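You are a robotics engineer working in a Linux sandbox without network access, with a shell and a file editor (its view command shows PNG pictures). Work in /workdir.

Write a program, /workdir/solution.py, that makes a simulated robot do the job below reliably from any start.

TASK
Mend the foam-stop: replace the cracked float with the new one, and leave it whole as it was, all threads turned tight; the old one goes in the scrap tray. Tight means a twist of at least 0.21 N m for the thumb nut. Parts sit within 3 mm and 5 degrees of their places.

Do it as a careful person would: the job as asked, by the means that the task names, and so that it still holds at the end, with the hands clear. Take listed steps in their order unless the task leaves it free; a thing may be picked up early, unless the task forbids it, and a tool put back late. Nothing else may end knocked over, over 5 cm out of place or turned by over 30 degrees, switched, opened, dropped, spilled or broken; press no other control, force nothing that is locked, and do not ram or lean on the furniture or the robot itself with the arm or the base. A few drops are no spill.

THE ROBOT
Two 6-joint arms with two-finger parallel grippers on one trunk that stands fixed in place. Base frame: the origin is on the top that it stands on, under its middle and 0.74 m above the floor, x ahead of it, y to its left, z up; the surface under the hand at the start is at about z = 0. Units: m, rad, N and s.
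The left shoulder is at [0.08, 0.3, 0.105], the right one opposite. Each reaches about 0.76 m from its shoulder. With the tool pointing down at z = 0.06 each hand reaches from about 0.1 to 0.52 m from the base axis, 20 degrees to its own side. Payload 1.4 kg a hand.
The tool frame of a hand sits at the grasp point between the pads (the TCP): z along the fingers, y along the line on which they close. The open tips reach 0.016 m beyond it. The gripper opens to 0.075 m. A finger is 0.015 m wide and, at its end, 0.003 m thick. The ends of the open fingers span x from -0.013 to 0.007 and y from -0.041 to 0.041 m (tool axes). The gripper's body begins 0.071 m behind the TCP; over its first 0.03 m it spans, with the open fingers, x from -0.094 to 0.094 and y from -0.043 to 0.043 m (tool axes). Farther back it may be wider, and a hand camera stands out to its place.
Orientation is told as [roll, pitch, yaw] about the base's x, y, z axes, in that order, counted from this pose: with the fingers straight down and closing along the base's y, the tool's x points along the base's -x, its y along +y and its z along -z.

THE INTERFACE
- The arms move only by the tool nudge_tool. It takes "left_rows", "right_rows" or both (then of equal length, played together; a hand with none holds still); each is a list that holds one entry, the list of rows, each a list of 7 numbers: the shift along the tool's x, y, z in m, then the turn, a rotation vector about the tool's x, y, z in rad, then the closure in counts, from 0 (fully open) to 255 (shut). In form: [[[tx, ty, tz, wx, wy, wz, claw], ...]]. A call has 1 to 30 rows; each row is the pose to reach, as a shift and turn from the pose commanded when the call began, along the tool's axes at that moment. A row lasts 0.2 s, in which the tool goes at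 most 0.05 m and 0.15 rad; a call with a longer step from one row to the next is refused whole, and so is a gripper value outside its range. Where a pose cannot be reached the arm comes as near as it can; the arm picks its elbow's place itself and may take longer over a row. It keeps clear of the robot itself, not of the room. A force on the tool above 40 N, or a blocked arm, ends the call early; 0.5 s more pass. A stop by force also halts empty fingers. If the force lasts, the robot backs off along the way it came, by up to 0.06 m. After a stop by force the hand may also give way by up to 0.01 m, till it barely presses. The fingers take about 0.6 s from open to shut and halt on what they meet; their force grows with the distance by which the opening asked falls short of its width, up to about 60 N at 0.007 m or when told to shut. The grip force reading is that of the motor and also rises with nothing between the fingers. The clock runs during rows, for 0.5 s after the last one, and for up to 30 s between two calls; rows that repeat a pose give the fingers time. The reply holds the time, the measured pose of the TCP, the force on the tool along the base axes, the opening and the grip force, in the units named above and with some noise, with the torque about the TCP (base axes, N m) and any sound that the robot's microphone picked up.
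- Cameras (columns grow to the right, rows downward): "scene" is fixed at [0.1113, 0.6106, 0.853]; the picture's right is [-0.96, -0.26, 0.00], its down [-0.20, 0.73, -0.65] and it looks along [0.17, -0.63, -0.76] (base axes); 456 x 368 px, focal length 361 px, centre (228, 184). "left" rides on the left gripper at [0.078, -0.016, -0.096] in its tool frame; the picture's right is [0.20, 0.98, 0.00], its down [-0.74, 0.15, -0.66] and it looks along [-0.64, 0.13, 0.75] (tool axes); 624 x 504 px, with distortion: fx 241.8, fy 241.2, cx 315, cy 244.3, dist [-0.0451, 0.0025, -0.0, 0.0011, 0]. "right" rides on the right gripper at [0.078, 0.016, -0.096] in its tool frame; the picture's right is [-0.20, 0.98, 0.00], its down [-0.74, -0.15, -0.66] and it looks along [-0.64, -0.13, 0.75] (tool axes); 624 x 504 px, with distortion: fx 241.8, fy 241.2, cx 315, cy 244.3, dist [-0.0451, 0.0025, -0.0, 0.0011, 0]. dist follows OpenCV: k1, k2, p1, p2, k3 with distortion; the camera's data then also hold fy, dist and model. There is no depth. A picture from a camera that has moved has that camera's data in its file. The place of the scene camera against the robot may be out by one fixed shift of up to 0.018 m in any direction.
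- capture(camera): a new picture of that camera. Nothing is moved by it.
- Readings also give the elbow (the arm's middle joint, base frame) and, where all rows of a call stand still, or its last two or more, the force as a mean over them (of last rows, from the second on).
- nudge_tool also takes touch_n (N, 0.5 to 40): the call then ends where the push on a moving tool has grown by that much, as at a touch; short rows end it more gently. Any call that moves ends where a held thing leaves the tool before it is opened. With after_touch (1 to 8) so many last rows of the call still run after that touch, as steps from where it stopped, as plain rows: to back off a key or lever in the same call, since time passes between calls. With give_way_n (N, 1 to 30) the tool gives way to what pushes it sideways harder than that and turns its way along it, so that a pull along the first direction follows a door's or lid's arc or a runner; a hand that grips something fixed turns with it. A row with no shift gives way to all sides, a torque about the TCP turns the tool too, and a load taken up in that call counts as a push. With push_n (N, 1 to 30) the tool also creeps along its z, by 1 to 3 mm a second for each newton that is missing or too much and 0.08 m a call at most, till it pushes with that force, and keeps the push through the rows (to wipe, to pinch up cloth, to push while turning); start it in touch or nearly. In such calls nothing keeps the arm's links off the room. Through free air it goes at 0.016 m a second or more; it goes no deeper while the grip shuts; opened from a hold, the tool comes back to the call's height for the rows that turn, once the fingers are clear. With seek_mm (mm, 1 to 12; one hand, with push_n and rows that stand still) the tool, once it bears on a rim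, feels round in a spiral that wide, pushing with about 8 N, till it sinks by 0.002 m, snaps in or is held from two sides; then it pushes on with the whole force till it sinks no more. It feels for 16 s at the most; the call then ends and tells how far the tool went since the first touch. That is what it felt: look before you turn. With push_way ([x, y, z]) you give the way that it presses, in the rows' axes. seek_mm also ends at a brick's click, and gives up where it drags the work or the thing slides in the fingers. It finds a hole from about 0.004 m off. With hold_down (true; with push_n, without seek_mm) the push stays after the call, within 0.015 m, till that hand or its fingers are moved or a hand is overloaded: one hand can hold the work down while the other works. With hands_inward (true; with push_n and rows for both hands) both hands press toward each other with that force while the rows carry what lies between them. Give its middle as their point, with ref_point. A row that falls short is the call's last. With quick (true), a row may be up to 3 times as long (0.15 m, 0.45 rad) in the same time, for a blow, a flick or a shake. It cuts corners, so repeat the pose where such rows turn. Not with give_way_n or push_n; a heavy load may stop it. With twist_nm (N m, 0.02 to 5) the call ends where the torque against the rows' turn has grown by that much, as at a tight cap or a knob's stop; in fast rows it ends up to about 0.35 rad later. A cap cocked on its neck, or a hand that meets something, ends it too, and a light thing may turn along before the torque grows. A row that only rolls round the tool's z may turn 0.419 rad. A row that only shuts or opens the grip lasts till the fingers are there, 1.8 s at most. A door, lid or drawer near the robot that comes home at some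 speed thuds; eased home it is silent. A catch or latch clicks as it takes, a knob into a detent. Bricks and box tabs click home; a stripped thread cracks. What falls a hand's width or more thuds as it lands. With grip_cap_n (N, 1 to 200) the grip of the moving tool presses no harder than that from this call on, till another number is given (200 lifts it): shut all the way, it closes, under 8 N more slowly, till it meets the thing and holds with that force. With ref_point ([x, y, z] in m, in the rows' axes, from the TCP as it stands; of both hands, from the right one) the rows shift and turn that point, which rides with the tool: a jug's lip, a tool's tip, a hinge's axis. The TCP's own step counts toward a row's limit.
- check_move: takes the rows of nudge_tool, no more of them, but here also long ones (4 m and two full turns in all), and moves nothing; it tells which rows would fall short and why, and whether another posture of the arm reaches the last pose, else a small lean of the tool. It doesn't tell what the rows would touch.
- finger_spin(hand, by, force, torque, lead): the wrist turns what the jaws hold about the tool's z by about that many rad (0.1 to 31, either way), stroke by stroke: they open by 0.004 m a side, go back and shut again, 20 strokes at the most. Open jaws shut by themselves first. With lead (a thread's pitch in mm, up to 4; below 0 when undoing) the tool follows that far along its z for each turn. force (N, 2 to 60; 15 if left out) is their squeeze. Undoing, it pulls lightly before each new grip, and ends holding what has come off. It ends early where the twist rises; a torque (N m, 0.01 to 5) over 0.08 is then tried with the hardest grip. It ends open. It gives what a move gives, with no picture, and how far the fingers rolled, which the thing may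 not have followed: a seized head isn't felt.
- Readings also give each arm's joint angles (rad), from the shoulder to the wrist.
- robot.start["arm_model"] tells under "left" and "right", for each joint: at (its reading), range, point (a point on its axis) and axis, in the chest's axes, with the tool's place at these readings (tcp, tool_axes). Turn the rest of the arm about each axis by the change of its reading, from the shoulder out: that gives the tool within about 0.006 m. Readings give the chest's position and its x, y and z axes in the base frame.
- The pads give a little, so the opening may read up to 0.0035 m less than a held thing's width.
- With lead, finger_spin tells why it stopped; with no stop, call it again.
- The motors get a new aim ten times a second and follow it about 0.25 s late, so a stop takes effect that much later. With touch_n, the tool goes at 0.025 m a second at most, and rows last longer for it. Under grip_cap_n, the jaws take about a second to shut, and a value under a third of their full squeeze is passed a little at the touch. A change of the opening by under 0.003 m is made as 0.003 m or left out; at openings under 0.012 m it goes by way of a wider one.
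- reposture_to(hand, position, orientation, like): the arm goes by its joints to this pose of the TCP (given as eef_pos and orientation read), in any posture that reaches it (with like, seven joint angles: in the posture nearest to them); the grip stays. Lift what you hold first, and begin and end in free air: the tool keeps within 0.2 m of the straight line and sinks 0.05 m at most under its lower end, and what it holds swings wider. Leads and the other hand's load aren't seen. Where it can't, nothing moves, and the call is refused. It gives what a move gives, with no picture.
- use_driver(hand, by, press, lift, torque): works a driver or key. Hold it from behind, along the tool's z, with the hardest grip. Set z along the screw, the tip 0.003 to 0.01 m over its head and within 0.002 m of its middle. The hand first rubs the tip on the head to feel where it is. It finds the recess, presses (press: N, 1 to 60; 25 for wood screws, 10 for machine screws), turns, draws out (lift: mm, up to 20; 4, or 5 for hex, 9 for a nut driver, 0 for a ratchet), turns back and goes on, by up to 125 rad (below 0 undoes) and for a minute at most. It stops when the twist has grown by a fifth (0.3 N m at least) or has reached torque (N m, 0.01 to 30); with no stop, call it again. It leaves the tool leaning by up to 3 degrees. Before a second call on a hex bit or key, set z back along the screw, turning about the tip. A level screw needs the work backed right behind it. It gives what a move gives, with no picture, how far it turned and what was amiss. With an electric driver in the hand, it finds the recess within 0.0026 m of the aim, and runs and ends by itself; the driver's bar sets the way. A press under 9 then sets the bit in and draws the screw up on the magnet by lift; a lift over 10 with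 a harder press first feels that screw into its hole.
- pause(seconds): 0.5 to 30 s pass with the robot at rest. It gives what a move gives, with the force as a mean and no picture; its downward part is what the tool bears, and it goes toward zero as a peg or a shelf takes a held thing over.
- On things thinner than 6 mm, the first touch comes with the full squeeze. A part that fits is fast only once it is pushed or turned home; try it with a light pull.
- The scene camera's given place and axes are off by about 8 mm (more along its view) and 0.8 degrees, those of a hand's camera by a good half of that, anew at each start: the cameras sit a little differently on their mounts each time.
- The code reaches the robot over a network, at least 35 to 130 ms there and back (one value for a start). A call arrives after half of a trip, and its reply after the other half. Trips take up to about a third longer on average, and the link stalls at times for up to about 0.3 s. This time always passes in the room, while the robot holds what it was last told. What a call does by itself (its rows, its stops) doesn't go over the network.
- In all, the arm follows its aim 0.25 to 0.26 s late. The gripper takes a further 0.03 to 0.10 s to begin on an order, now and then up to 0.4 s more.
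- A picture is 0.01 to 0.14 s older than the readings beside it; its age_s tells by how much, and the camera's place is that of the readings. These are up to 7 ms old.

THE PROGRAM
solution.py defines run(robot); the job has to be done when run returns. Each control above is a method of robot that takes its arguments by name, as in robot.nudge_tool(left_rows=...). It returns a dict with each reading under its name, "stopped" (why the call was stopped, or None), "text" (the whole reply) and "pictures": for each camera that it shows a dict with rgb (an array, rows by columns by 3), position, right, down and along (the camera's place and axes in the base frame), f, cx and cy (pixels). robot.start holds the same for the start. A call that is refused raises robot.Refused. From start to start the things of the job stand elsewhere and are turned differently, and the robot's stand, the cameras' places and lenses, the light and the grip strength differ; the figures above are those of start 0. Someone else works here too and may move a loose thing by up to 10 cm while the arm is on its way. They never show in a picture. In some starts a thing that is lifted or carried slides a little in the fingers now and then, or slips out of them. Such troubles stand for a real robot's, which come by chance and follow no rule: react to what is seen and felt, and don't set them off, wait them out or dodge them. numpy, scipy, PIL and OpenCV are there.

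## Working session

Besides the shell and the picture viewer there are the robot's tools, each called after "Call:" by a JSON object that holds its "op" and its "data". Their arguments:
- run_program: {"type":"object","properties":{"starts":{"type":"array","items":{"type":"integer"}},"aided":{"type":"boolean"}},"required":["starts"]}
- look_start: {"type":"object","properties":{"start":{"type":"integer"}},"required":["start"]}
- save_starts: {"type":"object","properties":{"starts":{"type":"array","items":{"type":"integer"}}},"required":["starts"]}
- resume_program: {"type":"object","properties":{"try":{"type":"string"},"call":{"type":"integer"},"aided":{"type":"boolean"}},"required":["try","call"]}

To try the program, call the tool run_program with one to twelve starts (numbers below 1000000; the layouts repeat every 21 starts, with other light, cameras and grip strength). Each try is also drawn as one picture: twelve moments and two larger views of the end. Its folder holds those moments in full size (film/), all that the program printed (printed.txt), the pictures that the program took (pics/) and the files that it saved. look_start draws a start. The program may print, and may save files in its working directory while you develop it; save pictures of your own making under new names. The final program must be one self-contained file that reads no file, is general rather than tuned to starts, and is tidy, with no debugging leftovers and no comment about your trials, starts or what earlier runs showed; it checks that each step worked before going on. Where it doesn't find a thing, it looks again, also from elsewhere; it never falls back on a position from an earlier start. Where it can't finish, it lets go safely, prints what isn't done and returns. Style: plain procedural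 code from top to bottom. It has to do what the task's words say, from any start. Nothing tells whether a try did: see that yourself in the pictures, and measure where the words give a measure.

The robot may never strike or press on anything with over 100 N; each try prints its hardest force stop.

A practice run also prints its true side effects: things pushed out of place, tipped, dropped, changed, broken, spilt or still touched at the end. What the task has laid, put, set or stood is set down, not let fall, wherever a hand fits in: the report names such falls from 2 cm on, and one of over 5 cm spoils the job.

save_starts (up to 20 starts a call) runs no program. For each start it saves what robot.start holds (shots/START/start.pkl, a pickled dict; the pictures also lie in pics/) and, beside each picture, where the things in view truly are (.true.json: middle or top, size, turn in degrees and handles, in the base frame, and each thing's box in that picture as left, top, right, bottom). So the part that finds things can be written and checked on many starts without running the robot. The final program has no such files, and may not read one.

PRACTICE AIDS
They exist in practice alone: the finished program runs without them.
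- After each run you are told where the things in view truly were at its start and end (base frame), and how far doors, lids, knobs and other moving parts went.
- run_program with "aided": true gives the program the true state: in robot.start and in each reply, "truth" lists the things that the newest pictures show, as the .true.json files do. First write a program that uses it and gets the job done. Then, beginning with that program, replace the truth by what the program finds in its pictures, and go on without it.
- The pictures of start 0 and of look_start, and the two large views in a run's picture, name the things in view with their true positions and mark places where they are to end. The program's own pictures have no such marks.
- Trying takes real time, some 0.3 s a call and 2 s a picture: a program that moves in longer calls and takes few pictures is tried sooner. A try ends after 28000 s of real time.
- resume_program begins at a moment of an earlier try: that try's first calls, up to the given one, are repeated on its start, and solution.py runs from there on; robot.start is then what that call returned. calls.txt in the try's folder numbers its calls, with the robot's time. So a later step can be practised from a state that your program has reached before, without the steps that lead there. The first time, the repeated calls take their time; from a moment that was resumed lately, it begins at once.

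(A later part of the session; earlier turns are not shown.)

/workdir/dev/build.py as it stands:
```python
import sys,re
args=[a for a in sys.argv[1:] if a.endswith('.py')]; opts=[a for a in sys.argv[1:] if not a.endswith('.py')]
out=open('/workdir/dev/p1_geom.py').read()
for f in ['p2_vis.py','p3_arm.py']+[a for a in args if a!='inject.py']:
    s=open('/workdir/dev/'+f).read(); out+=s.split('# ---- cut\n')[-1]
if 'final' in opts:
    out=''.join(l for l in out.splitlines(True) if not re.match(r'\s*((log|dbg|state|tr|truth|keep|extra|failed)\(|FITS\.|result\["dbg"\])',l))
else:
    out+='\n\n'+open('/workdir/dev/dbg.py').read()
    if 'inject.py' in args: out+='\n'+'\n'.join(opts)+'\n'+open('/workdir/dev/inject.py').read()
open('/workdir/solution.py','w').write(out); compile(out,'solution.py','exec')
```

```bash
cd /workdir/dev; mkdir -p old/v033; cp p*.py old/v033/; python3 build.py p4_parts.py p5_job.py inject.py SEED=11 'WHO=["thumb nut","cover","chamber","old float","new float"]' HOWMANY=1 MINZ=0.1 MINR=0.0 MAXR=1 SLIDES=0.1; cat inject.py; cat dbg.py
```

```text
# practice only: lets a held part go once, somewhere on its way
PLAN = {}
plain_send = send
def send(job, hand, rows, **options):
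    if not PLAN:
        rng = np.random.default_rng(int(abs(job.robot.start["right_eef_pos"][2] * 1e5) + abs(job.robot.start["left_eef_pos"][0] * 1e4)) + SEED)
        PLAN.update(todo={n: rng.random() for n in rng.choice(WHO, HOWMANY, replace=False)}, rng=rng)
        log("INJECT PLAN", PLAN["todo"])
    held = job.held[hand]
    if held and held[0].name in PLAN["todo"] and len(rows) > 5 and not options:
        T = read_pose(job.reply, hand)
        ps = [(T @ step(np.array(r[:6])) @ held[1])[:3, 3] for r in rows]
        ok = [k for k, p in enumerate(ps) if p[2] > MINZ and MAXR > np.linalg.norm(p[:2] - unit_pose(job)[:2, 3]) > MINR]
        if ok and PLAN["rng"].random() < 0.7:
            k = ok[int(PLAN["todo"].pop(held[0].name) * len(ok))]
            c = claw_for(held[0].width + 0.012)
            plain_send(job, hand, rows[:k + 1] + [r[:6] + [c] for r in (rows[k + 1:] + [rows[-1]] * 3)[:min(3, 29 - k)]])
            log("INJECT DROP", held[0].name, ps[k] * 1000)
            return plain_send(job, hand, [[0, 0, 0, 0, 0, 0, 255]])
    return plain_send(job, hand, rows, **options)


# practice only: grips a part higher than the program believes, as if it had slid
plain_grasp = grasp
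def grasp(job, hand, part, P):
    if PLAN["rng"].random() < SLIDES and P[2, 2] > 0.9:
        s = PLAN["rng"].uniform(0.5, 1) * {"chamber": 0.02, "cover": 0.011, "thumb nut": 0.009}.get(part.name, 0.015)
        log("INJECT SLIDE", part.name, s)
        settle(job, hand, frame(s * UP) @ tool(job, hand), within=0.001, tries=3)
        P = frame(s * UP) @ P
    return plain_grasp(job, hand, part, P)
import pickle
np.set_printoptions(precision=2, suppress=True, linewidth=200)
DBG = {"n": 0}


def log(*a):
    with open("log.txt", "a") as f:
        print(*a, file=f)


def dbg(view, fits, name):
    DBG["n"] += 1
    fits = fits if isinstance(fits, list) else [fits]
    im = cv2.resize(view["pic"]["rgb"], None, fx=2, fy=2, interpolation=cv2.INTER_CUBIC)
    for r in fits:
        if "dbg" in r:
            for u, g in zip(*r["dbg"][:2]):
                cv2.circle(im, tuple(int(round(v)) for v in u * 2 + 0.5), 1, (0, 255, 0) if g else (255, 0, 255), -1)
    cv2.imwrite("d%03d_%s.jpg" % (DBG["n"], name.replace(" ", "_")), im[..., ::-1])
    log("  fit", DBG["n"], name, [(round(float(r["share"]), 2), r["count"]) for r in fits if r])


def truth(job, *names):
    for t in job.reply.get("truth", []):
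        if t["name"] in names and "centre" in t:
            log("     TRUE", t["name"], t["centre"], "yaw", t["yaw"], "tilt", t["tilt"])


def state(job, hand, note=""):
    T = tool(job, hand)
    r = job.reply
    log("t=%.0f" % r["t"], note, hand, T[:3, 3] * 1000, "tilt %.1f" % (np.arccos(-T[2, 2]) / DEG), "y_z %.1f" % (T[2, 1] / DEG), "open", r[hand + "_opening"],
        "grip", r[hand + "_grasp_force"], "F", r[hand + "_force"], "M", r[hand + "_moment"], r["stopped"])


def extra(job):
    std = ("t:", "left_", "right_", "chest", "left joints", "right joints")
    log("     TEXT", [l for l in job.reply["text"].split("\n") if not l.startswith(std)])


def keep(job, name):
    pickle.dump({k: v for k, v in vars(job).items() if k not in ("robot", "reply", "views")}, open(name + ".pkl", "wb"))
    log("KEPT", name, "t", job.reply["t"])


def restore(robot, path):
    job = SimpleNamespace(**pickle.load(open(path, "rb")))
    job.robot, job.views = robot, []
    job.reply = robot.pause(seconds=0.5)
    return job


def tr(job, part):
    truth(job, {"cover": "chamber cover", "chamber": "clear chamber", "old float": "cracked float"}.get(part.name, part.name))
FITS = []


def failed(job):
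    import traceback
    log(traceback.format_exc())
    extra(job)
    keep(job, "failed")
    for c in ("scene", "right", "left"):
        r = job.robot.capture(camera=c)
        log(c, [(t["name"], t["centre"], t["tilt"]) for t in r.get("truth", []) if "centre" in t])


plain_look, WATCH = look, {}
def look(job, hand):
    view = plain_look(job, hand)
    for t in job.reply.get("truth", []):
        if "centre" in t and t["name"].split()[0] in ("leaflet", "cup", "scrap"):
            if np.abs(np.array(WATCH.setdefault(t["name"], t["centre"])) - t["centre"]).max() > 0.0025:
                log("t=%.0f MOVED" % job.reply["t"], t["name"], WATCH[t["name"]], t["centre"])
                WATCH[t["name"]] = t["centre"]
    return view


def revive(robot, path):
    old = restore(robot, path)
    parts = new_parts()
    for p, q in zip(parts, old.parts):
        p.pose, p.mounted = q.pose, q.mounted
    old.parts = parts
    for k, v in dict(gripped=0.0, fell=None, unseen=None, failed=[], undone=0.0).items():
        if not hasattr(old, k):
            setattr(old, k, v)
    return old
```

```bash
cd /workdir/dev; cat p1_geom.py p2_vis.py
```

```text
from contextlib import suppress
from itertools import permutations, product
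from types import SimpleNamespace

import cv2
import numpy as np

JOINTS = [0, 1, 3, 4, 5, 6]
DOWN = np.diag([-1.0, 1.0, -1.0])
UP = np.array([0.0, 0.0, 1.0])
DEG = np.pi / 180


def rot(w):
    return cv2.Rodrigues(np.asarray(w, float).reshape(3, 1))[0]


def rotvec(R):
    v = np.array([R[2, 1] - R[1, 2], R[0, 2] - R[2, 0], R[1, 0] - R[0, 1]]) / 2
    s, c = np.linalg.norm(v), (np.trace(R) - 1) / 2
    if s < 1e-6:
        return v if c > 0 else cv2.Rodrigues(np.ascontiguousarray(R))[0].ravel()
    return v / s * np.arctan2(s, c)


def frame(p=(0, 0, 0), R=None):
    T = np.eye(4)
    T[:3, 3] = p
    if R is not None:
        T[:3, :3] = R
    return T


def inv(T):
    return frame(-T[:3, :3].T @ T[:3, 3], T[:3, :3].T)


def step(d):
    return frame(d[:3], rot(d[3:]))


def gap(A, B):
    """Shift and turn from pose A to pose B, along A's axes."""
    D = inv(A) @ B
    return np.r_[D[:3, 3], rotvec(D[:3, :3])]


def place(T, X):
    return np.asarray(X) @ T[:3, :3].T + T[:3, 3]


def unit(v):
    return v / np.linalg.norm(v)


def aim(p, heading, tilt, roll=0.0):
    """Tool pose at p with the fingers leaning from straight down by tilt toward heading."""
    return frame(p, rot([0, 0, heading]) @ rot([0, -tilt, 0]) @ DOWN @ rot([0, 0, roll]))


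def chain(model, chest, q):
    """Tool pose, joint points and joint axes for six joint angles."""
    T, points, axes = frame(chest), [], []
    for j, angle in zip(JOINTS, q):
        a, p = unit(np.array(model["axis"][j])), np.array(model["point"][j])
        points.append(place(T, p))
        axes.append(T[:3, :3] @ a)
        R = rot(a * (angle - model["at"][j]))
        T = T @ frame(p - R @ p, R)
    u, _, vt = np.linalg.svd(np.array(model["tool_axes"]).T)
    return T @ frame(model["tcp"], u @ vt), np.array(points), np.array(axes)


def read_pose(reply, hand):
    roll, pitch, yaw = reply[hand + "_orientation"]
    return frame(reply[hand + "_eef_pos"], rot([0, 0, yaw]) @ rot([0, pitch, 0]) @ rot([roll, 0, 0]) @ DOWN)


def camera_pose(pic):
    u, _, vt = np.linalg.svd(np.array([pic["right"], pic["down"], pic["along"]]).T)
    return frame(pic["position"], u @ vt)


def to_pixels(pic, P):
    """Pixels of points given in the camera's frame."""
    z = np.maximum(P[..., 2], 1e-3)
    x, y = P[..., 0] / z, P[..., 1] / z
    k1, k2, p1, p2, k3 = pic.get("dist", np.zeros(5))
    r2 = np.minimum(x * x + y * y, 4.0)
    k = 1 + r2 * (k1 + r2 * (k2 + r2 * k3))
    u = x * k + 2 * p1 * x * y + p2 * (r2 + 2 * x * x)
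    v = y * k + p1 * (r2 + 2 * y * y) + 2 * p2 * x * y
    return np.stack([pic["f"] * u + pic["cx"], pic.get("fy", pic["f"]) * v + pic["cy"]], -1)


def to_rays(pic, uv):
    K = np.array([[pic["f"], 0, pic["cx"]], [0, pic.get("fy", pic["f"]), pic["cy"]], [0, 0, 1.0]])
    xy = cv2.undistortPoints(np.array(uv, float).reshape(-1, 1, 2), K, np.array(pic.get("dist", np.zeros(5)), float))
    return np.c_[xy[:, 0], np.ones(len(xy))]


def lathe(*profile, n=48):
    """Corner points of a solid of revolution; the profile is (radius, height) in mm."""
    a = np.arange(n) * 2 * np.pi / n
    return np.concatenate([np.c_[r * np.cos(a), r * np.sin(a), np.full(n, z)] for r, z in profile]) / 1000


def box(x, y, z):
    return np.array([[a, b, c] for a in x for b in y for c in z]) / 1000
from p1_geom import *
# ---- cut


def make_view(pic):
    """A picture with its colour maps; each map is high on one kind of surface."""
    rgb = pic["rgb"].astype(np.float32)
    soft = cv2.GaussianBlur(rgb, (0, 0), 0.8)
    r, g, b = soft[..., 0], soft[..., 1], soft[..., 2]
    cool = (b - r) / (b + r + 12)
    red = (r - g) / (r + g + 12)
    light = np.log(soft.max(2) + 12)
    warm = np.log((r + 8) / (g + 8))
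    yellow = np.log((g + 8) / (b + 8)) - 2 * warm
    wood = (warm > 0.15) & (warm < 0.5) & (np.abs(yellow) < 0.4) & (r > 65)
    lit = r > 65
    if wood.any():
        warm, yellow = warm - np.median(warm[wood]), yellow - np.median(yellow[wood])
        lit |= r > 0.42 * np.median(r[wood])
    maps = {
        "blue": np.clip((cool - 0.02) / 0.3, 0, 1),
        "steel": np.clip((cool + 0.5) / 0.4, 0, 1) * np.clip((0.3 - cool) / 0.1, 0, 1),
        "red": np.clip((red - 0.22) / 0.16, 0, 1),
        "ochre": np.clip(yellow / 0.55, 0, 1) * (warm > -0.05) * (warm < 0.3) * (r > 40),
        "dark": np.clip((5.0 - light) / 1.0, 0, 1),
        "wood": (((warm > -0.11) & (np.abs(yellow) < 0.5) | (red > 0.3)) & lit).astype(np.float32),
        "tan": np.log((r + 8) / (b + 8)),
        "bore": -1.5 * light,
        "light": light,
        "white": 2.5 * np.log(cv2.GaussianBlur(rgb[..., 2], (0, 0), 1.0) + 20),
    }
    return {"pic": pic, "rgb": cv2.GaussianBlur(rgb, (0, 0), 0.6), "maps": maps}


def sample(image, uv):
    uv = uv.astype(np.float32)
    return cv2.remap(image, uv[..., 0], uv[..., 1], cv2.INTER_LINEAR, borderMode=cv2.BORDER_REPLICATE)


def outline(pic, T, X, spacing=2.5):
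    """Points of a convex solid along its outline in the picture, their pixels and outward normals."""
    P = place(T, X)
    if P[:, 2].min() < 0.01:
        return np.zeros((0, 3)), np.zeros((0, 2)), np.zeros((0, 2))
    xy = P[:, :2] / P[:, 2:] * pic["f"]
    a = cv2.convexHull(xy.astype(np.float32), returnPoints=False).ravel()
    b = np.roll(a, -1)
    length = np.linalg.norm(xy[b] - xy[a], axis=1) + 1e-9
    ends = np.cumsum(length)
    s = np.arange(0.5, ends[-1], max(spacing, ends[-1] / 400))
    k = np.searchsorted(ends, s)
    share = 1 - (ends[k] - s) / length[k]
    za, zb = P[a[k], 2], P[b[k], 2]
    share = share * za / (share * za + (1 - share) * zb)
    along = X[b[k]] - X[a[k]]
    points = X[a[k]] + along * share[:, None]
    uv = to_pixels(pic, place(T, points))
    t = to_pixels(pic, place(T, points + along * 0.01)) - uv
    normals = np.c_[t[:, 1], -t[:, 0]] / (np.linalg.norm(t, axis=1)[:, None] + 1e-12)
    return points, uv, normals


def near_half(pic, T, X):
    """Points on the near side of a ring, their pixels and normals."""
    eye = inv(T)[:2, 3] - X[:, :2]
    near = (X[:, :2] * eye).sum(1) > 0.25 * np.linalg.norm(X[:, :2], axis=1) * np.linalg.norm(eye, axis=1)
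    uv = to_pixels(pic, place(T, X))
    t = np.roll(uv, -1, 0) - np.roll(uv, 1, 0)
    normals = np.c_[t[:, 1], -t[:, 0]] / (np.linalg.norm(t, axis=1)[:, None] + 1e-12)
    return X[near], uv[near], normals[near]


def paint(pic, T, X, mask, grow=0):
    """Marks the pixels that a convex solid covers."""
    P = place(T, X)
    P[:, 2] = np.maximum(P[:, 2], 0.011)
    uv = outline(pic, np.eye(4), P, 4)[1]
    if len(uv) > 2:
        poly = np.round(np.clip(uv, -3000, 3000) * 8).astype(np.int32)
        cv2.fillPoly(mask, [poly], 1, shift=3)
        if grow:
            cv2.polylines(mask, [poly], True, 1, 2 * grow + 1, shift=3)
    return mask


def facing_eye(T, X):
    """How squarely the end face that bears this circle is turned to the camera, from -1 to 1."""
    return unit(inv(T)[:3, 3] - X.mean(0))[2] * np.sign(X[0, 2] - 0.001)


def visible_edges(view, T, shapes):
    """Outline points of the shapes; each solid is hidden by the view's cover, by the later ones and by those of its
    own colour. A bore is a circle on an end face, and white is a painted ring."""
    pic, cover, found = view["pic"], view["hidden"].copy(), []
    for k, (X, colour) in reversed(list(enumerate(shapes))):
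        solid = colour not in ("white", "bore")
        if colour and (solid or colour == "white" or facing_eye(T, X) > 0.1):
            points, uv, normals = (near_half if colour == "white" else outline)(pic, T, X)
            hidden = cover
            for Y in [Y for Y, other in shapes[:k] if solid and other == colour]:
                hidden = paint(pic, T, Y, hidden.copy(), 1)
            ok = in_sight({"hidden": hidden}, uv)
            if ok.any():
                found.append((colour, points[ok], uv[ok], normals[ok]))
        if solid:
            paint(pic, T, X, cover, 2)
    return found


def contrast(view, colour, uv, n):
    """How much the picture looks like that edge, or like a white line, at these pixels."""
    m = view["maps"][colour]
    inner, outer = sample(m, uv - 3 * n), sample(m, uv + 3 * n)
    if colour == "white":
        return np.clip(sample(m, uv) - np.maximum(inner, outer), -0.1, 0.6)
    return np.clip(inner - outer, -1, 1)


def best_shift(view, T, shapes, reach):
    """The shift in pixels at which the outlines lie best on edges of their colours, and its score."""
    grid = np.arange(-reach, reach + 1, 2.0)
    shifts = np.stack(np.meshgrid(grid, grid), -1).reshape(-1, 1, 2)
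    score = np.zeros(len(shifts))
    for colour, _, uv, n in visible_edges(view, T, shapes):
        score += contrast(view, colour, shifts + uv, n).mean(1) * np.sqrt(len(uv))
    return shifts[np.argmax(score), 0], score.max()


def find_edges(view, colour, uv, normals, reach):
    """For each point, the distance along its normal to the edge of that colour, and how clear it is."""
    s = np.arange(-reach - 3, reach + 3.01, 0.5)
    line = uv[:, None] + s[None, :, None] * normals[:, None]
    rgb, m = sample(view["rgb"], line), sample(view["maps"][colour], line)
    if colour == "white":
        before, here, after = m[:, 5:-7], m[:, 6:-6], m[:, 7:-5]
        strength = np.clip(here - np.maximum(m[:, :-12], m[:, 12:]), 0, 1)
    else:
        slope = np.linalg.norm(rgb[:, 2:] - rgb[:, :-2], axis=2)
        before, here, after = slope[:, 4:-6], slope[:, 5:-5], slope[:, 6:-4]
        strength = np.clip(m[:, 2:-10] - m[:, 10:-2], 0, 1) * here / (here + (2 if colour == "bore" else 6))
    s = s[6:-6]
    score = ((here >= before) & (here > after)) * strength * np.exp(-0.7 * (s / reach) ** 2)
    i, k = np.arange(len(uv)), np.argmax(score, 1)
    a, b, c = before[i, k], here[i, k], after[i, k]
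    return s[k] + 0.25 * np.clip((a - c) / (a - 2 * b + c - 1e-6), -1, 1), np.clip(score[i, k] / 0.3 - 0.2, 0, 1)


def fit_pose(view, shapes, guess, spread, search=0, start=None):
    """Fits the outlines of shapes to the picture. Poses are in the camera's frame, and spread is the
    doubt about the guess along its own axes (six deviations or a covariance)."""
    pic = view["pic"]
    spread = np.asarray(spread, float)
    prior = np.diag(spread ** -2.0) if spread.ndim == 1 else np.linalg.inv(spread)
    T = guess.copy() if start is None else start.copy()
    shift = best_shift(view, T, shapes, search)[0] if search else None
    result = {"T": T, "info": np.zeros((6, 6)), "pull": np.zeros(6), "share": 0.0, "count": 0, "lines": []}
    for reach in ([0] if search else []) + [7, 5, 4, 3, 2.5, 2.5]:
        edges = visible_edges(view, T, shapes)
        if sum(len(e[1]) for e in edges) < 12:
            return result
        X, uv, n = (np.concatenate([e[k] for e in edges]) for k in (1, 2, 3))
        if reach:
            offset, clear = np.concatenate([find_edges(view, e[0], e[2], e[3], reach) for e in edges], 1)
        else:
            offset, clear = n @ shift, np.full(len(n), 0.2)
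        J = np.stack([((to_pixels(pic, place(T @ step(d), X)) - uv) * n).sum(1) for d in np.eye(6) * 1e-5], 1) / 1e-5
        d, home = np.zeros(6), gap(T, guess)
        for _ in range(5):
            miss = offset - J @ d
            w = clear / (1 + (miss / (0.15 * reach ** 1.5 if reach else 20)) ** 2) ** 1.5
            info = J.T @ (J * w[:, None])
            d = np.linalg.solve(info + prior, J.T @ (w * offset) + prior @ home)
        T = T @ step(d)
    miss = offset - J @ d
    good = (np.abs(miss) < 1.0) & (clear > 0.2)
    lines = np.split(good, np.cumsum([len(e[1]) for e in edges])[:-1])[::-1]
    result.update(T=T, info=info, pull=J.T @ (w * miss), share=good.mean(), count=int(good.sum()), lines=lines)
    result["dbg"] = (uv + n * offset[:, None], good, miss, X)
    return result


def blobs(view, colour, least, level=0.55):
    """Outlines and areas of the patches of one colour, the largest first."""
    mask = ((view["maps"][colour] > level) & (view["hidden"] == 0)).astype(np.uint8)
    mask = cv2.morphologyEx(mask, cv2.MORPH_OPEN, np.ones((3, 3), np.uint8))
    hulls = [cv2.convexHull(c) for c in cv2.findContours(mask, cv2.RETR_EXTERNAL, cv2.CHAIN_APPROX_SIMPLE)[0]]
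    found = [(h[:, 0].astype(float), cv2.contourArea(h)) for h in hulls]
    return sorted((b for b in found if b[1] >= least), key=lambda b: -b[1])


def middle(hull):
    m = cv2.moments(hull.astype(np.float32))
    return np.array([m["m10"], m["m01"]]) / m["m00"]


def at_height(view, uv, z):
    """Where the rays through these pixels reach height z; rays that never do end far away."""
    eye, rays = view["camera"][:3, 3], to_rays(view["pic"], uv) @ view["camera"][:3, :3].T
    return eye + rays * ((eye[2] - z) / np.maximum(-rays[:, 2], 1e-3))[:, None]


def pixels_of(view, P):
    return to_pixels(view["pic"], place(inv(view["camera"]), P))


def seen_area(view, T, X):
    uv = outline(view["pic"], inv(view["camera"]) @ T, X, 4)[1]
    return cv2.contourArea(uv.astype(np.float32)) if len(uv) > 2 else 0.0


def in_picture(view, uv):
    h, w = view["hidden"].shape
    return (uv[..., 0] > 4) & (uv[..., 0] < w - 5) & (uv[..., 1] > 4) & (uv[..., 1] < h - 5)


def in_sight(view, uv):
    h, w = view["hidden"].shape
    u, v = np.clip(uv[..., 0] + 0.5, 0, w - 1).astype(int), np.clip(uv[..., 1] + 0.5, 0, h - 1).astype(int)
    return in_picture(view, uv) & (view["hidden"][v, u] == 0)
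```

```bash
cd /workdir/dev; cat p3_arm.py
```

```text
from p2_vis import *
# ---- cut

# Shapes of the foam-stop, with the origin on its axis at the table top.
PLATE = box([-50, 50], [-70, 70], [3.2, 3.3])
BARBS = box([-6, 6], [-62, 62], [16, 30])
BODY = lathe((31, 3.3), (31, 40.5), (29, 42))
TUBE = lathe((26.5, 42), (26.5, 132))
LID = lathe((28, 132), (28, 146), (25.8, 148))
KNOB = lathe((16, 156), (16, 168))
WHOLE = [(PLATE, "steel"), (BARBS, None), (BODY, "blue"), (TUBE, None), (LID, "blue"), (KNOB, None)]

# What is unknown of an arm: joint zeros, camera shift and turn, sag of three joints, place of its foot.
ARM_DOUBT = np.r_[np.array([0.55, 0.55, 0.65, 2, 2, 2]) * DEG, [0.0035] * 3, [0.4 * DEG] * 3,
                  np.array([0.06, 0.1, 0.2]) * DEG, [0.0025] * 3]
USUAL_SAG = np.array([0.05, 0.08, 0.15]) * DEG
PLAY = np.array([0.13, 0.04, 0.04, 0.04, 0.04, 0.04]) * DEG
SLOT = {"right": slice(3, 21), "left": slice(21, 39)}


class GiveUp(Exception):
    pass


def new_job(robot):
    """All that the program knows. fix holds the errors of the foam-stop's place and of both arms."""
    doubt = np.r_[0.03, 0.03, 0.1, ARM_DOUBT, ARM_DOUBT]
    job = SimpleNamespace(robot=robot, reply=robot.start, model=robot.start["arm_model"],
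                          chest=np.array(robot.start["chest position"]), lever={}, claw={"left": 0, "right": 0},
                          fix=0 * doubt, doubt=doubt, cov=np.diag(doubt ** 2), sightings=[], views=[],
                          unit=np.eye(4), held={"left": None, "right": None}, parts=new_parts(), busy="right",
                          tray=None, gripped=0.0, fell=None, unseen=None, undone=0.0, failed=[],
                          votes=np.zeros(CELLS.shape[:2]), walls=np.zeros((0, 4)))
    for hand in SLOT:
        T, points, axes = chain(job.model[hand], job.chest, joints(job, hand))
        job.lever[hand] = np.cross(axes, T[:3, 3] - points).T
    return job


def joints(job, hand):
    return np.array(job.reply[hand + "_joint angles"])[JOINTS]


def posture(job, hand, q):
    """Joint points, joint axes, the rough load on each joint and how the joints moved the tool at the start."""
    T, points, axes = chain(job.model[hand], job.chest, q)
    weights = [(1, (points[1] + points[2]) / 2, 14), (2, (points[2] + points[3]) / 2, 10), (3, points[4], 4),
               (4, points[5], 3), (5, 0.7 * points[5] + 0.3 * T[:3, 3], 7)]
    load = [sum(np.cross(c - points[j], -w * UP) @ axes[j] for k, c, w in weights if k >= j) for j in (1, 2, 3)]
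    return points, axes, np.array(load), job.lever[hand]


def bend(stance, turns):
    T = np.eye(4)
    for p, a, turn in zip(stance[0], stance[1], turns):
        R = rot(a * turn)
        T = T @ frame(p - R @ p, R)
    return T


def correction(stance, fix):
    """Takes a pose as read to the true one."""
    turns = fix[:6].copy()
    turns[1:4] += (USUAL_SAG + fix[12:15]) * stance[2]
    return frame(fix[15:18] - stance[3] @ fix[:6]) @ bend(stance, turns)


def tool(job, hand):
    return correction(posture(job, hand, joints(job, hand)), job.fix[SLOT[hand]]) @ read_pose(job.reply, hand)


def mount(shot, fix):
    return frame(fix[6:9]) @ shot["mount"] @ frame(R=rot(fix[9:12]))


def unit_pose(job, fix=None):
    fix = job.fix if fix is None else fix
    return frame([fix[0], fix[1], 0]) @ job.unit @ frame(R=rot([0, 0, fix[2]]))


def camera(job, shot, fix=None):
    own = (job.fix if fix is None else fix)[SLOT[shot["hand"]]]
    return correction(shot["stance"], own) @ shot["read"] @ mount(shot, own)


def predict(job, shot, what, fix):
    """Where the foam-stop or the hand's own tool should lie in the camera's frame."""
    if what == "tool":
        return inv(mount(shot, fix[SLOT[shot["hand"]]]))
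    return inv(camera(job, shot, fix)) @ unit_pose(job, fix)


def slope(job, shot, what):
    T, J = predict(job, shot, what, job.fix), np.zeros((6, len(job.fix)))
    own = np.arange(len(job.fix))[SLOT[shot["hand"]]]
    for k in own[6:12] if what == "tool" else np.r_[0, 1, 2, own]:
        fix = job.fix.copy()
        fix[k] += 1e-5
        J[:, k] = gap(T, predict(job, shot, what, fix)) / 1e-5
    return T, J


def play_cov(job, shot, what):
    """Scatter from picture to picture that no calibration removes."""
    cov = np.diag([1.5e-4] * 3 + [0.001] * 3) ** 2
    if what == "tool":
        return cov
    U = unit_pose(job)
    J = np.array([gap(U, bend(shot["stance"], d) @ U) for d in np.eye(6) * 1e-4]).T / 1e-4
    return cov + J @ np.diag(PLAY ** 2) @ J.T


def calibrate(job):
    """Fits both arms' errors and the foam-stop's place to all sightings so far."""
    for _ in range(2):
        H = np.diag(job.doubt ** -2.0)
        b = -job.fix / job.doubt ** 2
        for shot, what, seen, weight in job.sightings:
            T, J = slope(job, shot, what)
            miss = gap(T, seen)
            weight = weight / (1 + miss @ weight @ miss / 40) if shot.get("known") else weight
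            H += J.T @ weight @ J
            b += J.T @ weight @ miss
        job.fix = job.fix + np.linalg.solve(H, b)
    for sighting in job.sightings:
        sighting[0]["known"] = True
    job.cov = np.linalg.inv(H)


def finger_shapes(opening):
    o = opening * 500
    tips = [np.r_[box([-8.5, 5.4], [s * (o + 0.7), s * (o + 2.9)], [15.9]),
                  box([-13.5, 6.5], [s * (o - 0.6), s * (o + 7.7)], [-8])] for s in (1, -1)]
    roots = [np.r_[box([-13.5, 6.5], [s * (o - 0.6), s * (o + 7.7)], [-8]),
                   box([-24, 18], [s * (o - 1), s * (o + 32)], [-70])] for s in (1, -1)]
    return tips, roots + [box([-30, 25], [-60, 60], [-110, -70])]


def look(job, hand):
    pic = job.robot.capture(camera=hand)["pictures"][hand]
    read = read_pose(job.reply, hand)
    view = make_view(pic)
    view["shot"] = {"hand": hand, "read": read, "mount": inv(read) @ camera_pose(pic),
                    "stance": posture(job, hand, joints(job, hand))}
    view["opening"] = job.reply[hand + "_opening"]
    job.views = job.views[-9:] + [view]
    return refresh(job, view)


def refresh(job, view):
    """Puts the present calibration into a view: the camera's true pose and the pixels that the hand hides."""
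    view["camera"] = camera(job, view["shot"])
    view["tool"] = predict(job, view["shot"], "tool", job.fix)
    view["hidden"] = np.zeros(view["rgb"].shape[:2], np.uint8)
    for X in sum(finger_shapes(view["opening"]), []):
        paint(view["pic"], view["tool"], X, view["hidden"], 2)
    return view


def sight(job, view, what, shapes, least=80, start=None):
    """Fits the foam-stop or the fingertips in a view and, where the fit is good, calibrates with it."""
    shot = view["shot"]
    T, J = slope(job, shot, what)
    noise = play_cov(job, shot, what)
    cov = J @ job.cov @ J.T + noise
    pixels = 2 * view["pic"]["f"] * np.sqrt(np.trace(cov[:3, :3])) / np.linalg.norm(T[:3, 3])
    search = 0 if pixels < 6 or start is not None else 2 * int(min(pixels, 12 if what == "tool" else 40) / 2)
    fit = fit_pose(view, shapes, T, 2 * cov, search, start)
    dbg(view, fit, what)
    if fit["count"] < least or fit["share"] < 0.55:
        return None
    own = np.linalg.inv(fit["info"] + np.eye(6) * 100)
    job.sightings.append((shot, what, fit["T"] @ step(own @ fit["pull"]), np.linalg.inv(3 * own + noise)))
    calibrate(job)
    refresh(job, view)
    return fit


def sight_fingers(job, view):
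    tips, roots = finger_shapes(view["opening"])
    hidden = np.zeros_like(view["hidden"])
    for X in tips:
        paint(view["pic"], view["tool"], np.r_[X[4:], X[4:] + [0, 0, 0.002], X[4:] * [1, 1, 5]], hidden, 3)
    fit = sight(job, dict(view, hidden=hidden), "tool", [(X, "dark") for X in tips], least=30)
    refresh(job, view)
    return fit


def solve_joints(job, hand, T, q=None):
    """Joint angles that come nearest to a pose as read, and how far they stay from it."""
    model = job.model[hand]
    low, high = np.array(model["range"])[JOINTS].T
    q = joints(job, hand) if q is None else q
    for _ in range(30):
        now, points, axes = chain(model, job.chest, q)
        miss = np.r_[T[:3, 3] - now[:3, 3], 0.2 * rotvec(T[:3, :3] @ now[:3, :3].T)]
        if np.linalg.norm(miss) < 2e-5:
            break
        J = np.r_[np.cross(axes, now[:3, 3] - points).T, 0.2 * axes.T]
        d = J.T @ np.linalg.solve(J @ J.T + 1e-5 * np.eye(6), miss)
        q = np.clip(q + d * min(1, 0.4 / np.abs(d).max()), low + 0.004, high - 0.004)
    return q, np.linalg.norm(miss)


def as_read(job, hand, T, q=None):
    """The reading at which the tool truly has pose T, its joint angles and its shortfall."""
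    read = T
    for _ in range(3):
        q, short = solve_joints(job, hand, read, q)
        read = inv(correction(posture(job, hand, q), job.fix[SLOT[hand]])) @ T
    return read, q, short


def reachable(job, hand, T):
    return as_read(job, hand, T)[2] < 3e-4


def send(job, hand, rows, **options):
    job.reply = job.robot.nudge_tool(**{hand + "_rows": [rows]}, **options)
    job.claw[hand] = rows[-1][6]
    return job.reply["stopped"]


def swung(job, hand, angle):
    """A turn about the upright through the arm's foot."""
    foot, R = foot_of(job, hand), rot([0, 0, angle])
    return frame(foot - R @ foot, R)


def path(job, hand, start, goal, pace):
    """Poses from one pose to another, at most pace apart, that swing round the arm's foot."""
    swing = heading_to(job, hand, goal[:3, 3]) - heading_to(job, hand, start[:3, 3])
    d = gap(start, swung(job, hand, -swing) @ goal)
    length = max(np.linalg.norm(gap(start, goal)[:3]), abs(swing) * reach_of(job, hand, start[:3, 3]))
    n = int(np.ceil(max(1, length / pace, (np.linalg.norm(d[3:]) + abs(swing)) / 0.12)))
    return [swung(job, hand, swing * k / n) @ start @ step(d * k / n) for k in range(1, n + 1)]


def rows_to(job, hand, poses, claw=None):
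    read, q, rows = read_pose(job.reply, hand), None, []
    for T in poses:
        T, q, _ = as_read(job, hand, T, q)
        rows.append([*map(float, gap(read, T)), job.claw[hand] if claw is None else claw])
    return rows


def move(job, hand, goal, pace=0.03, claw=None, **options):
    """Goes to a true pose; pace is the length of a row. Returns why it stopped."""
    for _ in range(6):
        poses = path(job, hand, tool(job, hand), goal, pace)
        stopped = send(job, hand, rows_to(job, hand, poses[:28], claw), **options)
        if stopped or len(poses) <= 28:
            break
    return stopped


def settle(job, hand, goal, within=0.0007, tries=4, **options):
    """Goes to a pose and trims what the joints' friction leaves over."""
    for _ in range(tries):
        stopped = move(job, hand, goal, **options)
        d = gap(tool(job, hand), goal)
        if stopped or (np.linalg.norm(d[:3]) < within and np.linalg.norm(d[3:]) < within * 12):
            return stopped
    return None


def set_claw(job, hand, claw, **options):
    send(job, hand, [[0, 0, 0, 0, 0, 0, claw]], **options)
    return job.reply[hand + "_opening"]


def open_to(job, hand, opening):
    """Opens the fingers and waits till they are there."""
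    for _ in range(4):
        if set_claw(job, hand, claw_for(opening)) > min(opening, 0.075) - 0.004:
            return
    raise GiveUp("the %s hand doesn't open" % hand)


def claw_for(opening):
    return int(np.clip(round(255 * (1 - opening / 0.075)), 0, 255))


def foot_of(job, hand):
    return (np.array(job.model[hand]["point"][0]) + job.chest) * [1, 1, 0]


def reach_of(job, hand, p):
    return np.linalg.norm((np.asarray(p) - foot_of(job, hand))[..., :2], axis=-1)


def heading_to(job, hand, p):
    foot = foot_of(job, hand)
    return np.arctan2(p[1] - foot[1], p[0] - foot[0])


def facing(job, hand, p, tilt, back=0.0, side=0.0, turn=0.0, roll=0.0):
    """Tool pose near p that leans away from the arm's foot; back and side are as seen from there."""
    h = heading_to(job, hand, p)
    return aim(np.asarray(p) + rot([0, 0, h]) @ [-back, side, 0], h + turn, tilt, roll)
```

```bash
cd /workdir/dev; cat p4_parts.py
```

```text
from p3_arm import *
# ---- cut

ROD_TOP = 0.162
COVER_TOP = 0.148
FARTHEST = 0.66
TRAY = np.concatenate([lathe((7, 0), (9, 30), n=16) + [x, y, 0] for x in (-0.056, 0.056) for y in (-0.041, 0.041)])
CELLS = np.dstack(np.meshgrid(np.arange(0.2, 0.7, 0.01), np.arange(-0.65, 0.3, 0.01), 0.0, indexing="ij"))

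# The top faces that are plain, unlike the undersides: from and to which radius, and how much their light may vary.
PLAIN_TOPS = {"thumb nut": (6, 13, 0.28), "cover": (14, 23, 0.09)}


def new_parts():
    """The loose parts, each with its origin under its middle; sizes in mm. tips are the angles from upright at
    which it can rest, seat is its height on the foam-stop, grips the heights on it at which the pads take it
    (the first when it is upright), tilt the usual lean of the hand, width the opening that holds it and
    aside the heading of the right arm at which it is put down."""
    def part(name, colour, profiles, marks, tips, seat, grips, tilt, width, aside):
        solids, (radius, height) = [lathe(*profile) for profile in profiles], np.max(sum(profiles, []), 0) / 1000
        shapes = [(X, colour) for X in solids if colour] + [(lathe((r, z), n=96), kind) for r, z, kind in marks]
        return SimpleNamespace(name=name, colour=colour, solid=np.concatenate(solids), shapes=shapes, radius=radius,
                               height=height, tips=np.array(tips) * DEG, seat=seat / 1000, grips=np.array(grips) / 1000,
                               tilt=tilt * DEG, width=width / 1000, aside=aside * DEG, pose=None,
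                               mounted=name != "new float")
    barrel = [[(12.5, 0), (16.5, 5), (16.5, 35), (12.5, 40)]]
    bores = [(4.5, 0, "bore"), (4.5, 40, "bore")]
    return [part("thumb nut", "dark", [[(8.9, 0), (8.9, 6)], [(8.9, 6), (15.7, 8), (15.7, 19), (15, 20)]],
                 [(3.2, 0, "bore"), (3.2, 20, "bore")], [0, 180, 90, 52], 154, (15.5, 13, 11, 9), 9, 31, -58),
            part("cover", "blue", [[(21, 0), (28, 7), (28, 21), (25.8, 23)]], [(3.5, 0, "bore"), (3.5, 23, "bore")],
                 [0, 180, 90], 125, (16.5, 13, 10, 8), 15, 55.2, -32),
            part("chamber", None, [[(26.5, 0), (26.5, 90)]], [(26.7, 12, "white"), (26.7, 78, "white")],
                 [0, 90], 42, (75, 60), 25, 51.8, -5),
            part("old float", "ochre", barrel, bores, [0, 90], 50, (29, 25), 45, 32.2, -5),
            part("new float", "red", barrel, bores, [0, 90], 50, (31, 25), 30, 32, -5)]


def resting(part, p, heading=0.0, tip=0.0):
    """Pose of a part that rests on the surface with its middle over p, tipped toward the heading."""
    R = rot([0, 0, heading]) @ rot([0, tip, 0])
    return frame(p - R[:, 2] * [1, 1, 0] * part.height / 2 - (part.solid @ R[2]).min() * UP, R)


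def lie_of(part, P):
    """The place, heading and tip of the resting pose that is nearest to pose P."""
    tip = part.tips[np.argmin(np.abs(part.tips - np.arccos(np.clip(P[2, 2], -1, 1))))]
    return place(P, UP * part.height / 2) * [1, 1, 0], np.arctan2(P[1, 2], P[0, 2]), tip


def spot_of(part):
    return lie_of(part, part.pose)[0]


def is_level(tip):
    """Whether a part that is tipped so rests on one of its ends."""
    return abs(np.sin(tip)) < 0.1


def lies(part, turns):
    """Headings and tips in which a part may rest, with so many headings to a half turn."""
    half = np.arange(turns) * np.pi / turns
    whole = half if len(part.tips) == 2 else np.r_[half, half + np.pi]
    return [(heading, tip) for tip in part.tips for heading in ([0.0] if is_level(tip) else whole)]


def unit_shapes(job):
    """The foam-stop as it now stands."""
    nut, cover, chamber = job.parts[:3]
    return WHOLE[:3 + chamber.mounted + cover.mounted + nut.mounted]


def unit_guesses(job, view):
    """Poses of the foam-stop, in the camera's frame, that put its lid and its body on two blue patches."""
    patches = [(unit(to_rays(view["pic"], middle(hull))[0]), area) for hull, area in blobs(view, "blue", 150)[:10]]
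    axes = view["camera"][:3, :3].T
    for (lid, lid_area), (body, body_area) in permutations(patches, 2):
        across, guesses = unit(np.cross(lid, body)), []
        if abs(across @ axes[:, 2]) > 0.2:
            continue
        for lean in np.arange(-6, 7, 2) * DEG:
            up = rot(across * lean) @ unit(axes[:, 2] - across * (across @ axes[:, 2]))
            far = np.linalg.lstsq(np.c_[lid, -body], 0.117 * up, rcond=None)[0]
            x = unit(np.cross(axes[:, 1], up))
            T = frame(far[0] * lid - 0.14 * up, np.c_[x, np.cross(up, x), up])
            W = view["camera"] @ T
            if far.min() > 0.05 and abs(W[2, 3]) < 0.04 and reach_of(job, "right", W[:3, 3]) < 0.45:
                if 0.5 < lid_area / (seen_area(view, W, LID) + 1) < 2 and body_area > 0.3 * seen_area(view, W, BODY):
                    guesses.append(T)
        if guesses:
            yield max(guesses, key=lambda T: best_shift(view, T, WHOLE[2:], 8)[1])


def guess_unit(job, view):
    """The foam-stop's pose in the picture of a hand that isn't calibrated yet, or None."""
    plate, fits = [WHOLE[0]] + [(X, None) for X, _ in WHOLE[1:]], []
    for T in unit_guesses(job, view):
        T = fit_pose(view, WHOLE[2:], T, [0.02, 0.02, 0.02, 0.05, 0.05, 0.01], 8)["T"]
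        turned = [T @ frame(R=rot([0, 0, a])) for a in np.arange(-90, 90, 6) * DEG]
        for T in sorted(turned, key=lambda T: -best_shift(view, T, plate, 6)[1])[:3]:
            fits.append(fit_pose(view, WHOLE, T, [0.02, 0.02, 0.02, 0.05, 0.05, 0.08], 6))
    fits = [f for f in fits if f["share"] > 0.6 and f["count"] >= 100]
    dbg(view, max(fits, key=lambda f: f["count"]) if fits else {}, "guess unit")
    return max(fits, key=lambda f: f["count"])["T"] if fits else None


def see_unit(job, view):
    """The foam-stop's pose as this very picture shows it, or else as it is known."""
    held = job.held[view["shot"]["hand"]]
    if held:
        paint(view["pic"], view["tool"] @ held[1], held[0].solid, view["hidden"], 4)
    fit = sight(job, view, "unit", unit_shapes(job), least=60)
    refresh(job, view)
    return view["camera"] @ fit["T"] if fit else unit_pose(job)


def see_held(job, hand, view):
    """Fits the held part in the hand's picture and notes how it lies in the fingers; it may have slid or turned."""
    part, _, taken = job.held[hand]
    P, fits = view["tool"] @ taken, []
    for slid, turn in product((0, 0.006, 0.012, 0.018, 0.024), (0.015, 0.08)):
        fit = fit_pose(view, part.shapes, P @ frame(-slid * UP), [0.003, 0.0005, 0.004, 0.01, turn, 1e-4], 16)
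        fits.append((fit, 0.1 * (turn > 0.05) + 0.04 * (slid > 0) + min(0.1, 4000 * gap(P, fit["T"])[0] ** 2)))
    most = max(fit["count"] for fit, _ in fits) + 1
    fit = max(fits, key=lambda f: (f[0]["share"] + f[0]["count"] / most) / 2 - f[1])[0]
    dbg(view, fit, "held " + part.name)
    log("     in hand", gap(P, fit["T"]) * [1e3, 1e3, 1e3, 57.3, 57.3, 57.3], round(fit["share"], 2), fit["count"])
    if fit["share"] > 0.45 and fit["count"] >= 25:
        job.held[hand] = (part, inv(view["tool"]) @ fit["T"], taken)


def table_view(job, view):
    """The view with the foam-stop and whatever the hand holds marked as hidden, and its plate as table."""
    hidden, held = refresh(job, view)["hidden"].copy(), job.held[view["shot"]["hand"]]
    U = inv(view["camera"]) @ unit_pose(job)
    for X, _ in WHOLE[1:]:
        paint(view["pic"], U, X, hidden, 3)
    if held:
        paint(view["pic"], view["tool"] @ held[1], held[0].solid, hidden, 8)
    wood = paint(view["pic"], U, PLATE, view["maps"]["wood"].copy(), 2)
    return dict(view, hidden=hidden, maps=dict(view["maps"], wood=wood))


def map_walls(job, view):
    """Notes where most pictures show the table covered by something large and pale, such as the leaflet,
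    and takes that for a wall which leans away from the robot."""
    uv = pixels_of(view, CELLS)
    seen, tan = in_sight(table_view(job, view), uv), sample(view["maps"]["tan"], uv)
    seen &= (np.abs(place(inv(unit_pose(job)), CELLS)[..., :2]) > [0.06, 0.08]).any(2)
    if seen.any():
        job.votes = job.votes + seen * np.where(tan < 0.62 * np.percentile(tan[seen], 80), 1.0, -2.0)
    wall = cv2.morphologyEx(np.uint8(job.votes > 0), cv2.MORPH_CLOSE, np.ones((5, 5), np.uint8))
    wall = cv2.morphologyEx(wall, cv2.MORPH_OPEN, np.ones((7, 7), np.uint8)) > 0
    tops = np.minimum(0.0275 * np.cumsum(wall, 0), 0.27)
    job.walls = np.dstack([CELLS[..., :2], np.full(wall.shape, 0.01), tops])[:, ::2][wall[:, ::2]]


def is_bare(job, view, p, radius):
    """Whether the table shows nothing but its own colour round p, as far as it is in sight."""
    view, grid = table_view(job, view), np.linspace(-1, 1, 21)
    uv = pixels_of(view, p + radius * np.array([[x, y, 0] for x in grid for y in grid if x * x + y * y <= 1]))
    log("     bare", p * 1000, in_sight(view, uv).mean(), mean_of(view, "wood", uv), mean_of(view, "red", uv), mean_of(view, "ochre", uv))
    return in_sight(view, uv).mean() < 0.2 or mean_of(view, "wood", uv) > 0.95 and mean_of(view, "red", uv) < 0.3


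def mean_of(view, colour, uv):
    uv = uv[in_sight(view, uv)]
    return sample(view["maps"][colour], uv[None]).mean() if len(uv) else 0.0


def within(uv):
    """Pixels that lie inside an outline."""
    return np.concatenate([uv + k * (uv.mean(0) - uv) for k in (0.2, 0.4, 0.6)])


def bore_score(view, T, part):
    """Above 0 where the picture has a dark spot at the bore that faces the camera, below 0 where it has none."""
    for X, kind in part.shapes:
        if kind == "bore" and facing_eye(T, X) > 0.3:
            inner, outer = (mean_of(view, "light", to_pixels(view["pic"], place(T, X * [k, k, 1]))) for k in (0.4, 1.7))
            return np.clip(outer - inner, -0.1, 0.4) - 0.12 if inner else 0.0
    return 0.0


def unevenness(view, T, part):
    """Above 0 where the picture shows a step on what should be the part's plain top."""
    inner, outer, most = PLAIN_TOPS[part.name]
    rings = lathe(*[(r, part.height * 1000) for r in np.linspace(inner, outer, 10)], n=24)
    uv = to_pixels(view["pic"], place(T, rings)).reshape(10, 24, 2)
    spans = np.ptp(sample(view["maps"]["light"], uv), axis=0)[in_sight(view, uv).all(0)]
    most *= max(1.0, np.linalg.norm(T[:3, 3]) / 0.2)
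    return np.clip(np.median(spans) / most - 1, 0, 1.5) if len(spans) else 0.0


def far_from(view, p):
    return np.linalg.norm(view["camera"][:3, 3] - p)


def fit_resting(view, part, P, search):
    """Fits a part that rests near pose P. Returns how well it fits (0: not at all) and its pose."""
    tip = lie_of(part, P)[2]
    doubt = [0.008, 0.008, 0.001] + ([0.01, 0.01, 1e-4] if is_level(tip) else [0.03, 0.03, 0.25])
    for reach in (search, 0):
        axes = np.kron(np.eye(2), P[:3, :3].T)
        fit = fit_pose(view, part.shapes, inv(view["camera"]) @ P, axes @ np.diag(doubt) ** 2 @ axes.T, reach)
        F = view["camera"] @ fit["T"]
        P = resting(part, *lie_of(part, F))
        if fit["share"] < 0.25 or is_level(tip):
            break
    off = place(F, UP * part.height / 2) - place(P, UP * part.height / 2)
    FITS.append((fit, tip, off))
    _, uv, n = outline(view["pic"], fit["T"], part.solid)
    if fit["count"] < 22 or abs(off[2]) > 0.007 or in_picture(view, uv).mean() < 0.8:
        return 0.0, None
    inside = within(uv)
    scores = np.array([np.sqrt(len(line)) * (line.mean() - 0.4) for line in fit["lines"]])
    if part.colour:
        scores = np.sqrt(fit["count"] / fit["share"]) * (fit["share"] - 0.4) + 6 * bore_score(view, fit["T"], part)
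        scores -= 4 * unevenness(view, fit["T"], part) if tip == 0 and part.name in PLAIN_TOPS else 0
        right = fit["share"] > 0.52 and mean_of(view, part.colour, inside) > (0.72 if part.colour == "dark" else 0.15)
    elif is_level(tip) and np.linalg.norm(fit["T"][:3, 3]) < 0.4:
        right, scores = mean_of(view, "dark", inside) < 0.55 and scores.max() > 2, np.maximum(scores, 0)
    else:
        right = mean_of(view, "dark", inside) < 0.55 and scores.min() > 0.3 and scores.sum() > 2.5
    if not right or mean_of(view, "wood", uv + 5 * n) < 0.4:
        return 0.0, None
    return scores.sum() - 0.3 * (len(part.tips) > 2 and not is_level(tip)), P


def blob_guesses(job, view, part):
    """Resting poses that put the part on a patch of its colour."""
    done = []
    for hull, area in sum((blobs(view, part.colour, 70, level) for level in (0.55, 0.3, 0.8)), []):
        p = at_height(view, middle(hull), part.height / 2)[0] * [1, 1, 0]
        if reach_of(job, view["shot"]["hand"], p) > FARTHEST or any(np.linalg.norm(p - o) < 0.005 for o in done):
            continue
        if not 0.45 < area / (seen_area(view, resting(part, p), part.solid) + 1) < 1.6:
            continue
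        done.append(p)
        scored = []
        for heading, tip in lies(part, 6):
            z = place(resting(part, p, heading, tip), part.solid)[:, 2].mean()
            P = resting(part, at_height(view, middle(hull), z)[0] * [1, 1, 0], heading, tip)
            scored.append((best_shift(view, inv(view["camera"]) @ P, part.shapes[:-2], 4)[1], tip, P))
        for tip in part.tips:
            yield from [s[2] for s in sorted(scored, key=lambda s: -s[0]) if s[1] == tip][:3]


def ring_guesses(job, view, part):
    """Resting poses in which the chamber's white rings lie on thin bright lines."""
    white, foot = view["maps"]["white"], foot_of(job, view["shot"]["hand"])
    lines = np.clip(cv2.morphologyEx(white, cv2.MORPH_TOPHAT, np.ones((7, 7), np.uint8)) - 0.15, 0, 0.4)
    lines = cv2.GaussianBlur(cv2.dilate(lines * (view["hidden"] == 0), np.ones((3, 3), np.uint8)), (0, 0), 1.5)
    grid = np.arange(-FARTHEST, FARTHEST, 0.004)
    spots = foot + np.dstack(np.meshgrid(grid, grid, 0.0)).reshape(-1, 3)
    uv = pixels_of(view, spots + 0.03 * UP)
    busy = sample(cv2.blur(lines, (41, 41)), uv.reshape(len(grid), -1, 2)).ravel()
    spots = spots[in_sight(view, uv) & (reach_of(job, view["shot"]["hand"], spots) < FARTHEST) & (busy > 0.002)][:30000]
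    rings, found = lathe(*[(26.7, z) for z in (12, 78, 4, 22, 68, 86)], n=14), []
    for heading, tip in lies(part, 14) if len(spots) else []:
        uv = pixels_of(view, spots[:, None] + place(resting(part, np.zeros(3), heading, tip), rings))
        seen = (sample(lines, uv) * in_sight(view, uv)).reshape(len(spots), 6, -1).mean(2)
        score = seen[:, :2].mean(1) + (seen[:, :2].min(1) if tip else seen[:, 1]) - 2 * seen[:, 2:].mean(1)
        for _ in range(3 if tip else 6):
            found.append((score.max(), tip, resting(part, spots[np.argmax(score)], heading, tip)))
            score[np.linalg.norm(spots - spots[np.argmax(score)], axis=1) < 0.02] = 0
    found.sort(key=lambda f: -f[0])
    return [P for k, (score, tip, P) in enumerate(found) if score > 0.03 and (k < 10 or not tip)]


def spot_part(job, view, part):
    """The pose in which a picture shows a part resting on the table, or None."""
    view = table_view(job, view)
    if part.colour == "red" and job.tray is not None:
        paint(view["pic"], inv(view["camera"]) @ job.tray, TRAY, view["hidden"], 6)
    FITS.clear()
    guesses = (blob_guesses if part.colour else ring_guesses)(job, view, part)
    fits = [fit_resting(view, part, P, 6 if far_from(view, P[:3, 3]) > 0.22 else 10) for P in guesses]
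    if part.pose is not None:
        score, P = fit_resting(view, part, part.pose, 14)
        fits.append((score + 0.5 * (P is not None), P))
    dbg(view, max([f[0] for f in FITS], key=lambda f: f["share"] * np.sqrt(f["count"]), default={}), part.name)
    return max([(1.7 if part.colour == "dark" else 0.5, None)] + fits, key=lambda f: f[0])[1]


def spot_on_cover(job, view, nut):
    """The place on the cover at which a picture shows the thumb nut beside the rod, or None."""
    top = place(unit_pose(job), COVER_TOP * UP)
    guesses = [inv(view["camera"]) @ resting(nut, top + rot(angle * UP) @ [0.017, 0, 0], *lie)
               for angle in np.arange(0, 360, 30) * DEG for lie in lies(nut, 3)]
    T = max(guesses, key=lambda T: best_shift(view, T, nut.shapes[:-2], 6)[1])
    fit = fit_pose(view, nut.shapes, T, [0.003] * 3 + [0.1] * 3, 6)
    dbg(view, fit, "on cover")
    off = lie_of(nut, view["camera"] @ fit["T"])[0] - top * [1, 1, 0]
    inside = within(outline(view["pic"], fit["T"], nut.solid)[1])
    log("  on cover", off * 1000, mean_of(view, "dark", inside), mean_of(view, "blue", inside))
    there = mean_of(view, "dark", inside) > 0.7 and mean_of(view, "blue", inside) < 0.5
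    return top + off if there and np.linalg.norm(off) > 0.007 else None


def lies_in_tray(job, view, part):
    """Whether a picture shows something of the part's size and colour within the tray's red."""
    inner = TRAY[TRAY[:, 2] > 0.01] * [0.93, 0.91, 1]
    mask = paint(view["pic"], inv(view["camera"]) @ job.tray, inner, np.zeros_like(view["hidden"])) > 0
    mask &= (view["maps"]["red"] < 0.5) & (view["maps"]["tan"] > 0.5) & (view["hidden"] == 0)
    area = cv2.morphologyEx(np.uint8(mask), cv2.MORPH_OPEN, np.ones((5, 5), np.uint8)).sum()
    log("  in tray", area, seen_area(view, job.tray, part.solid))
    return area > 0.25 * seen_area(view, job.tray, part.solid)


def spot_tray(job, view):
    """The scrap tray's pose as a picture shows it, or None."""
    view = table_view(job, view)
    for hull, area in blobs(view, "red", 800):
        centre, _, angle = cv2.minAreaRect(at_height(view, hull, 0.02)[:, :2].astype(np.float32))
        p = np.r_[centre, 0]
        if reach_of(job, "left", p) > 0.6 or not 0.4 < area / (seen_area(view, frame(p), TRAY) + 1) < 1.6:
            continue
        fits = [fit_pose(view, [(TRAY, "red")], inv(view["camera"]) @ frame(p, rot([0, 0, (angle + a) * DEG])),
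                         [0.02, 0.02, 0.003, 0.02, 0.02, 0.3], 12) for a in (0, 90, 30, 60, 120, 150)]
        fit = max(fits, key=lambda f: f["count"])
        dbg(view, fit, "tray")
        if fit["share"] > 0.5 and fit["count"] >= 40:
            return view["camera"] @ fit["T"]
    return None
```

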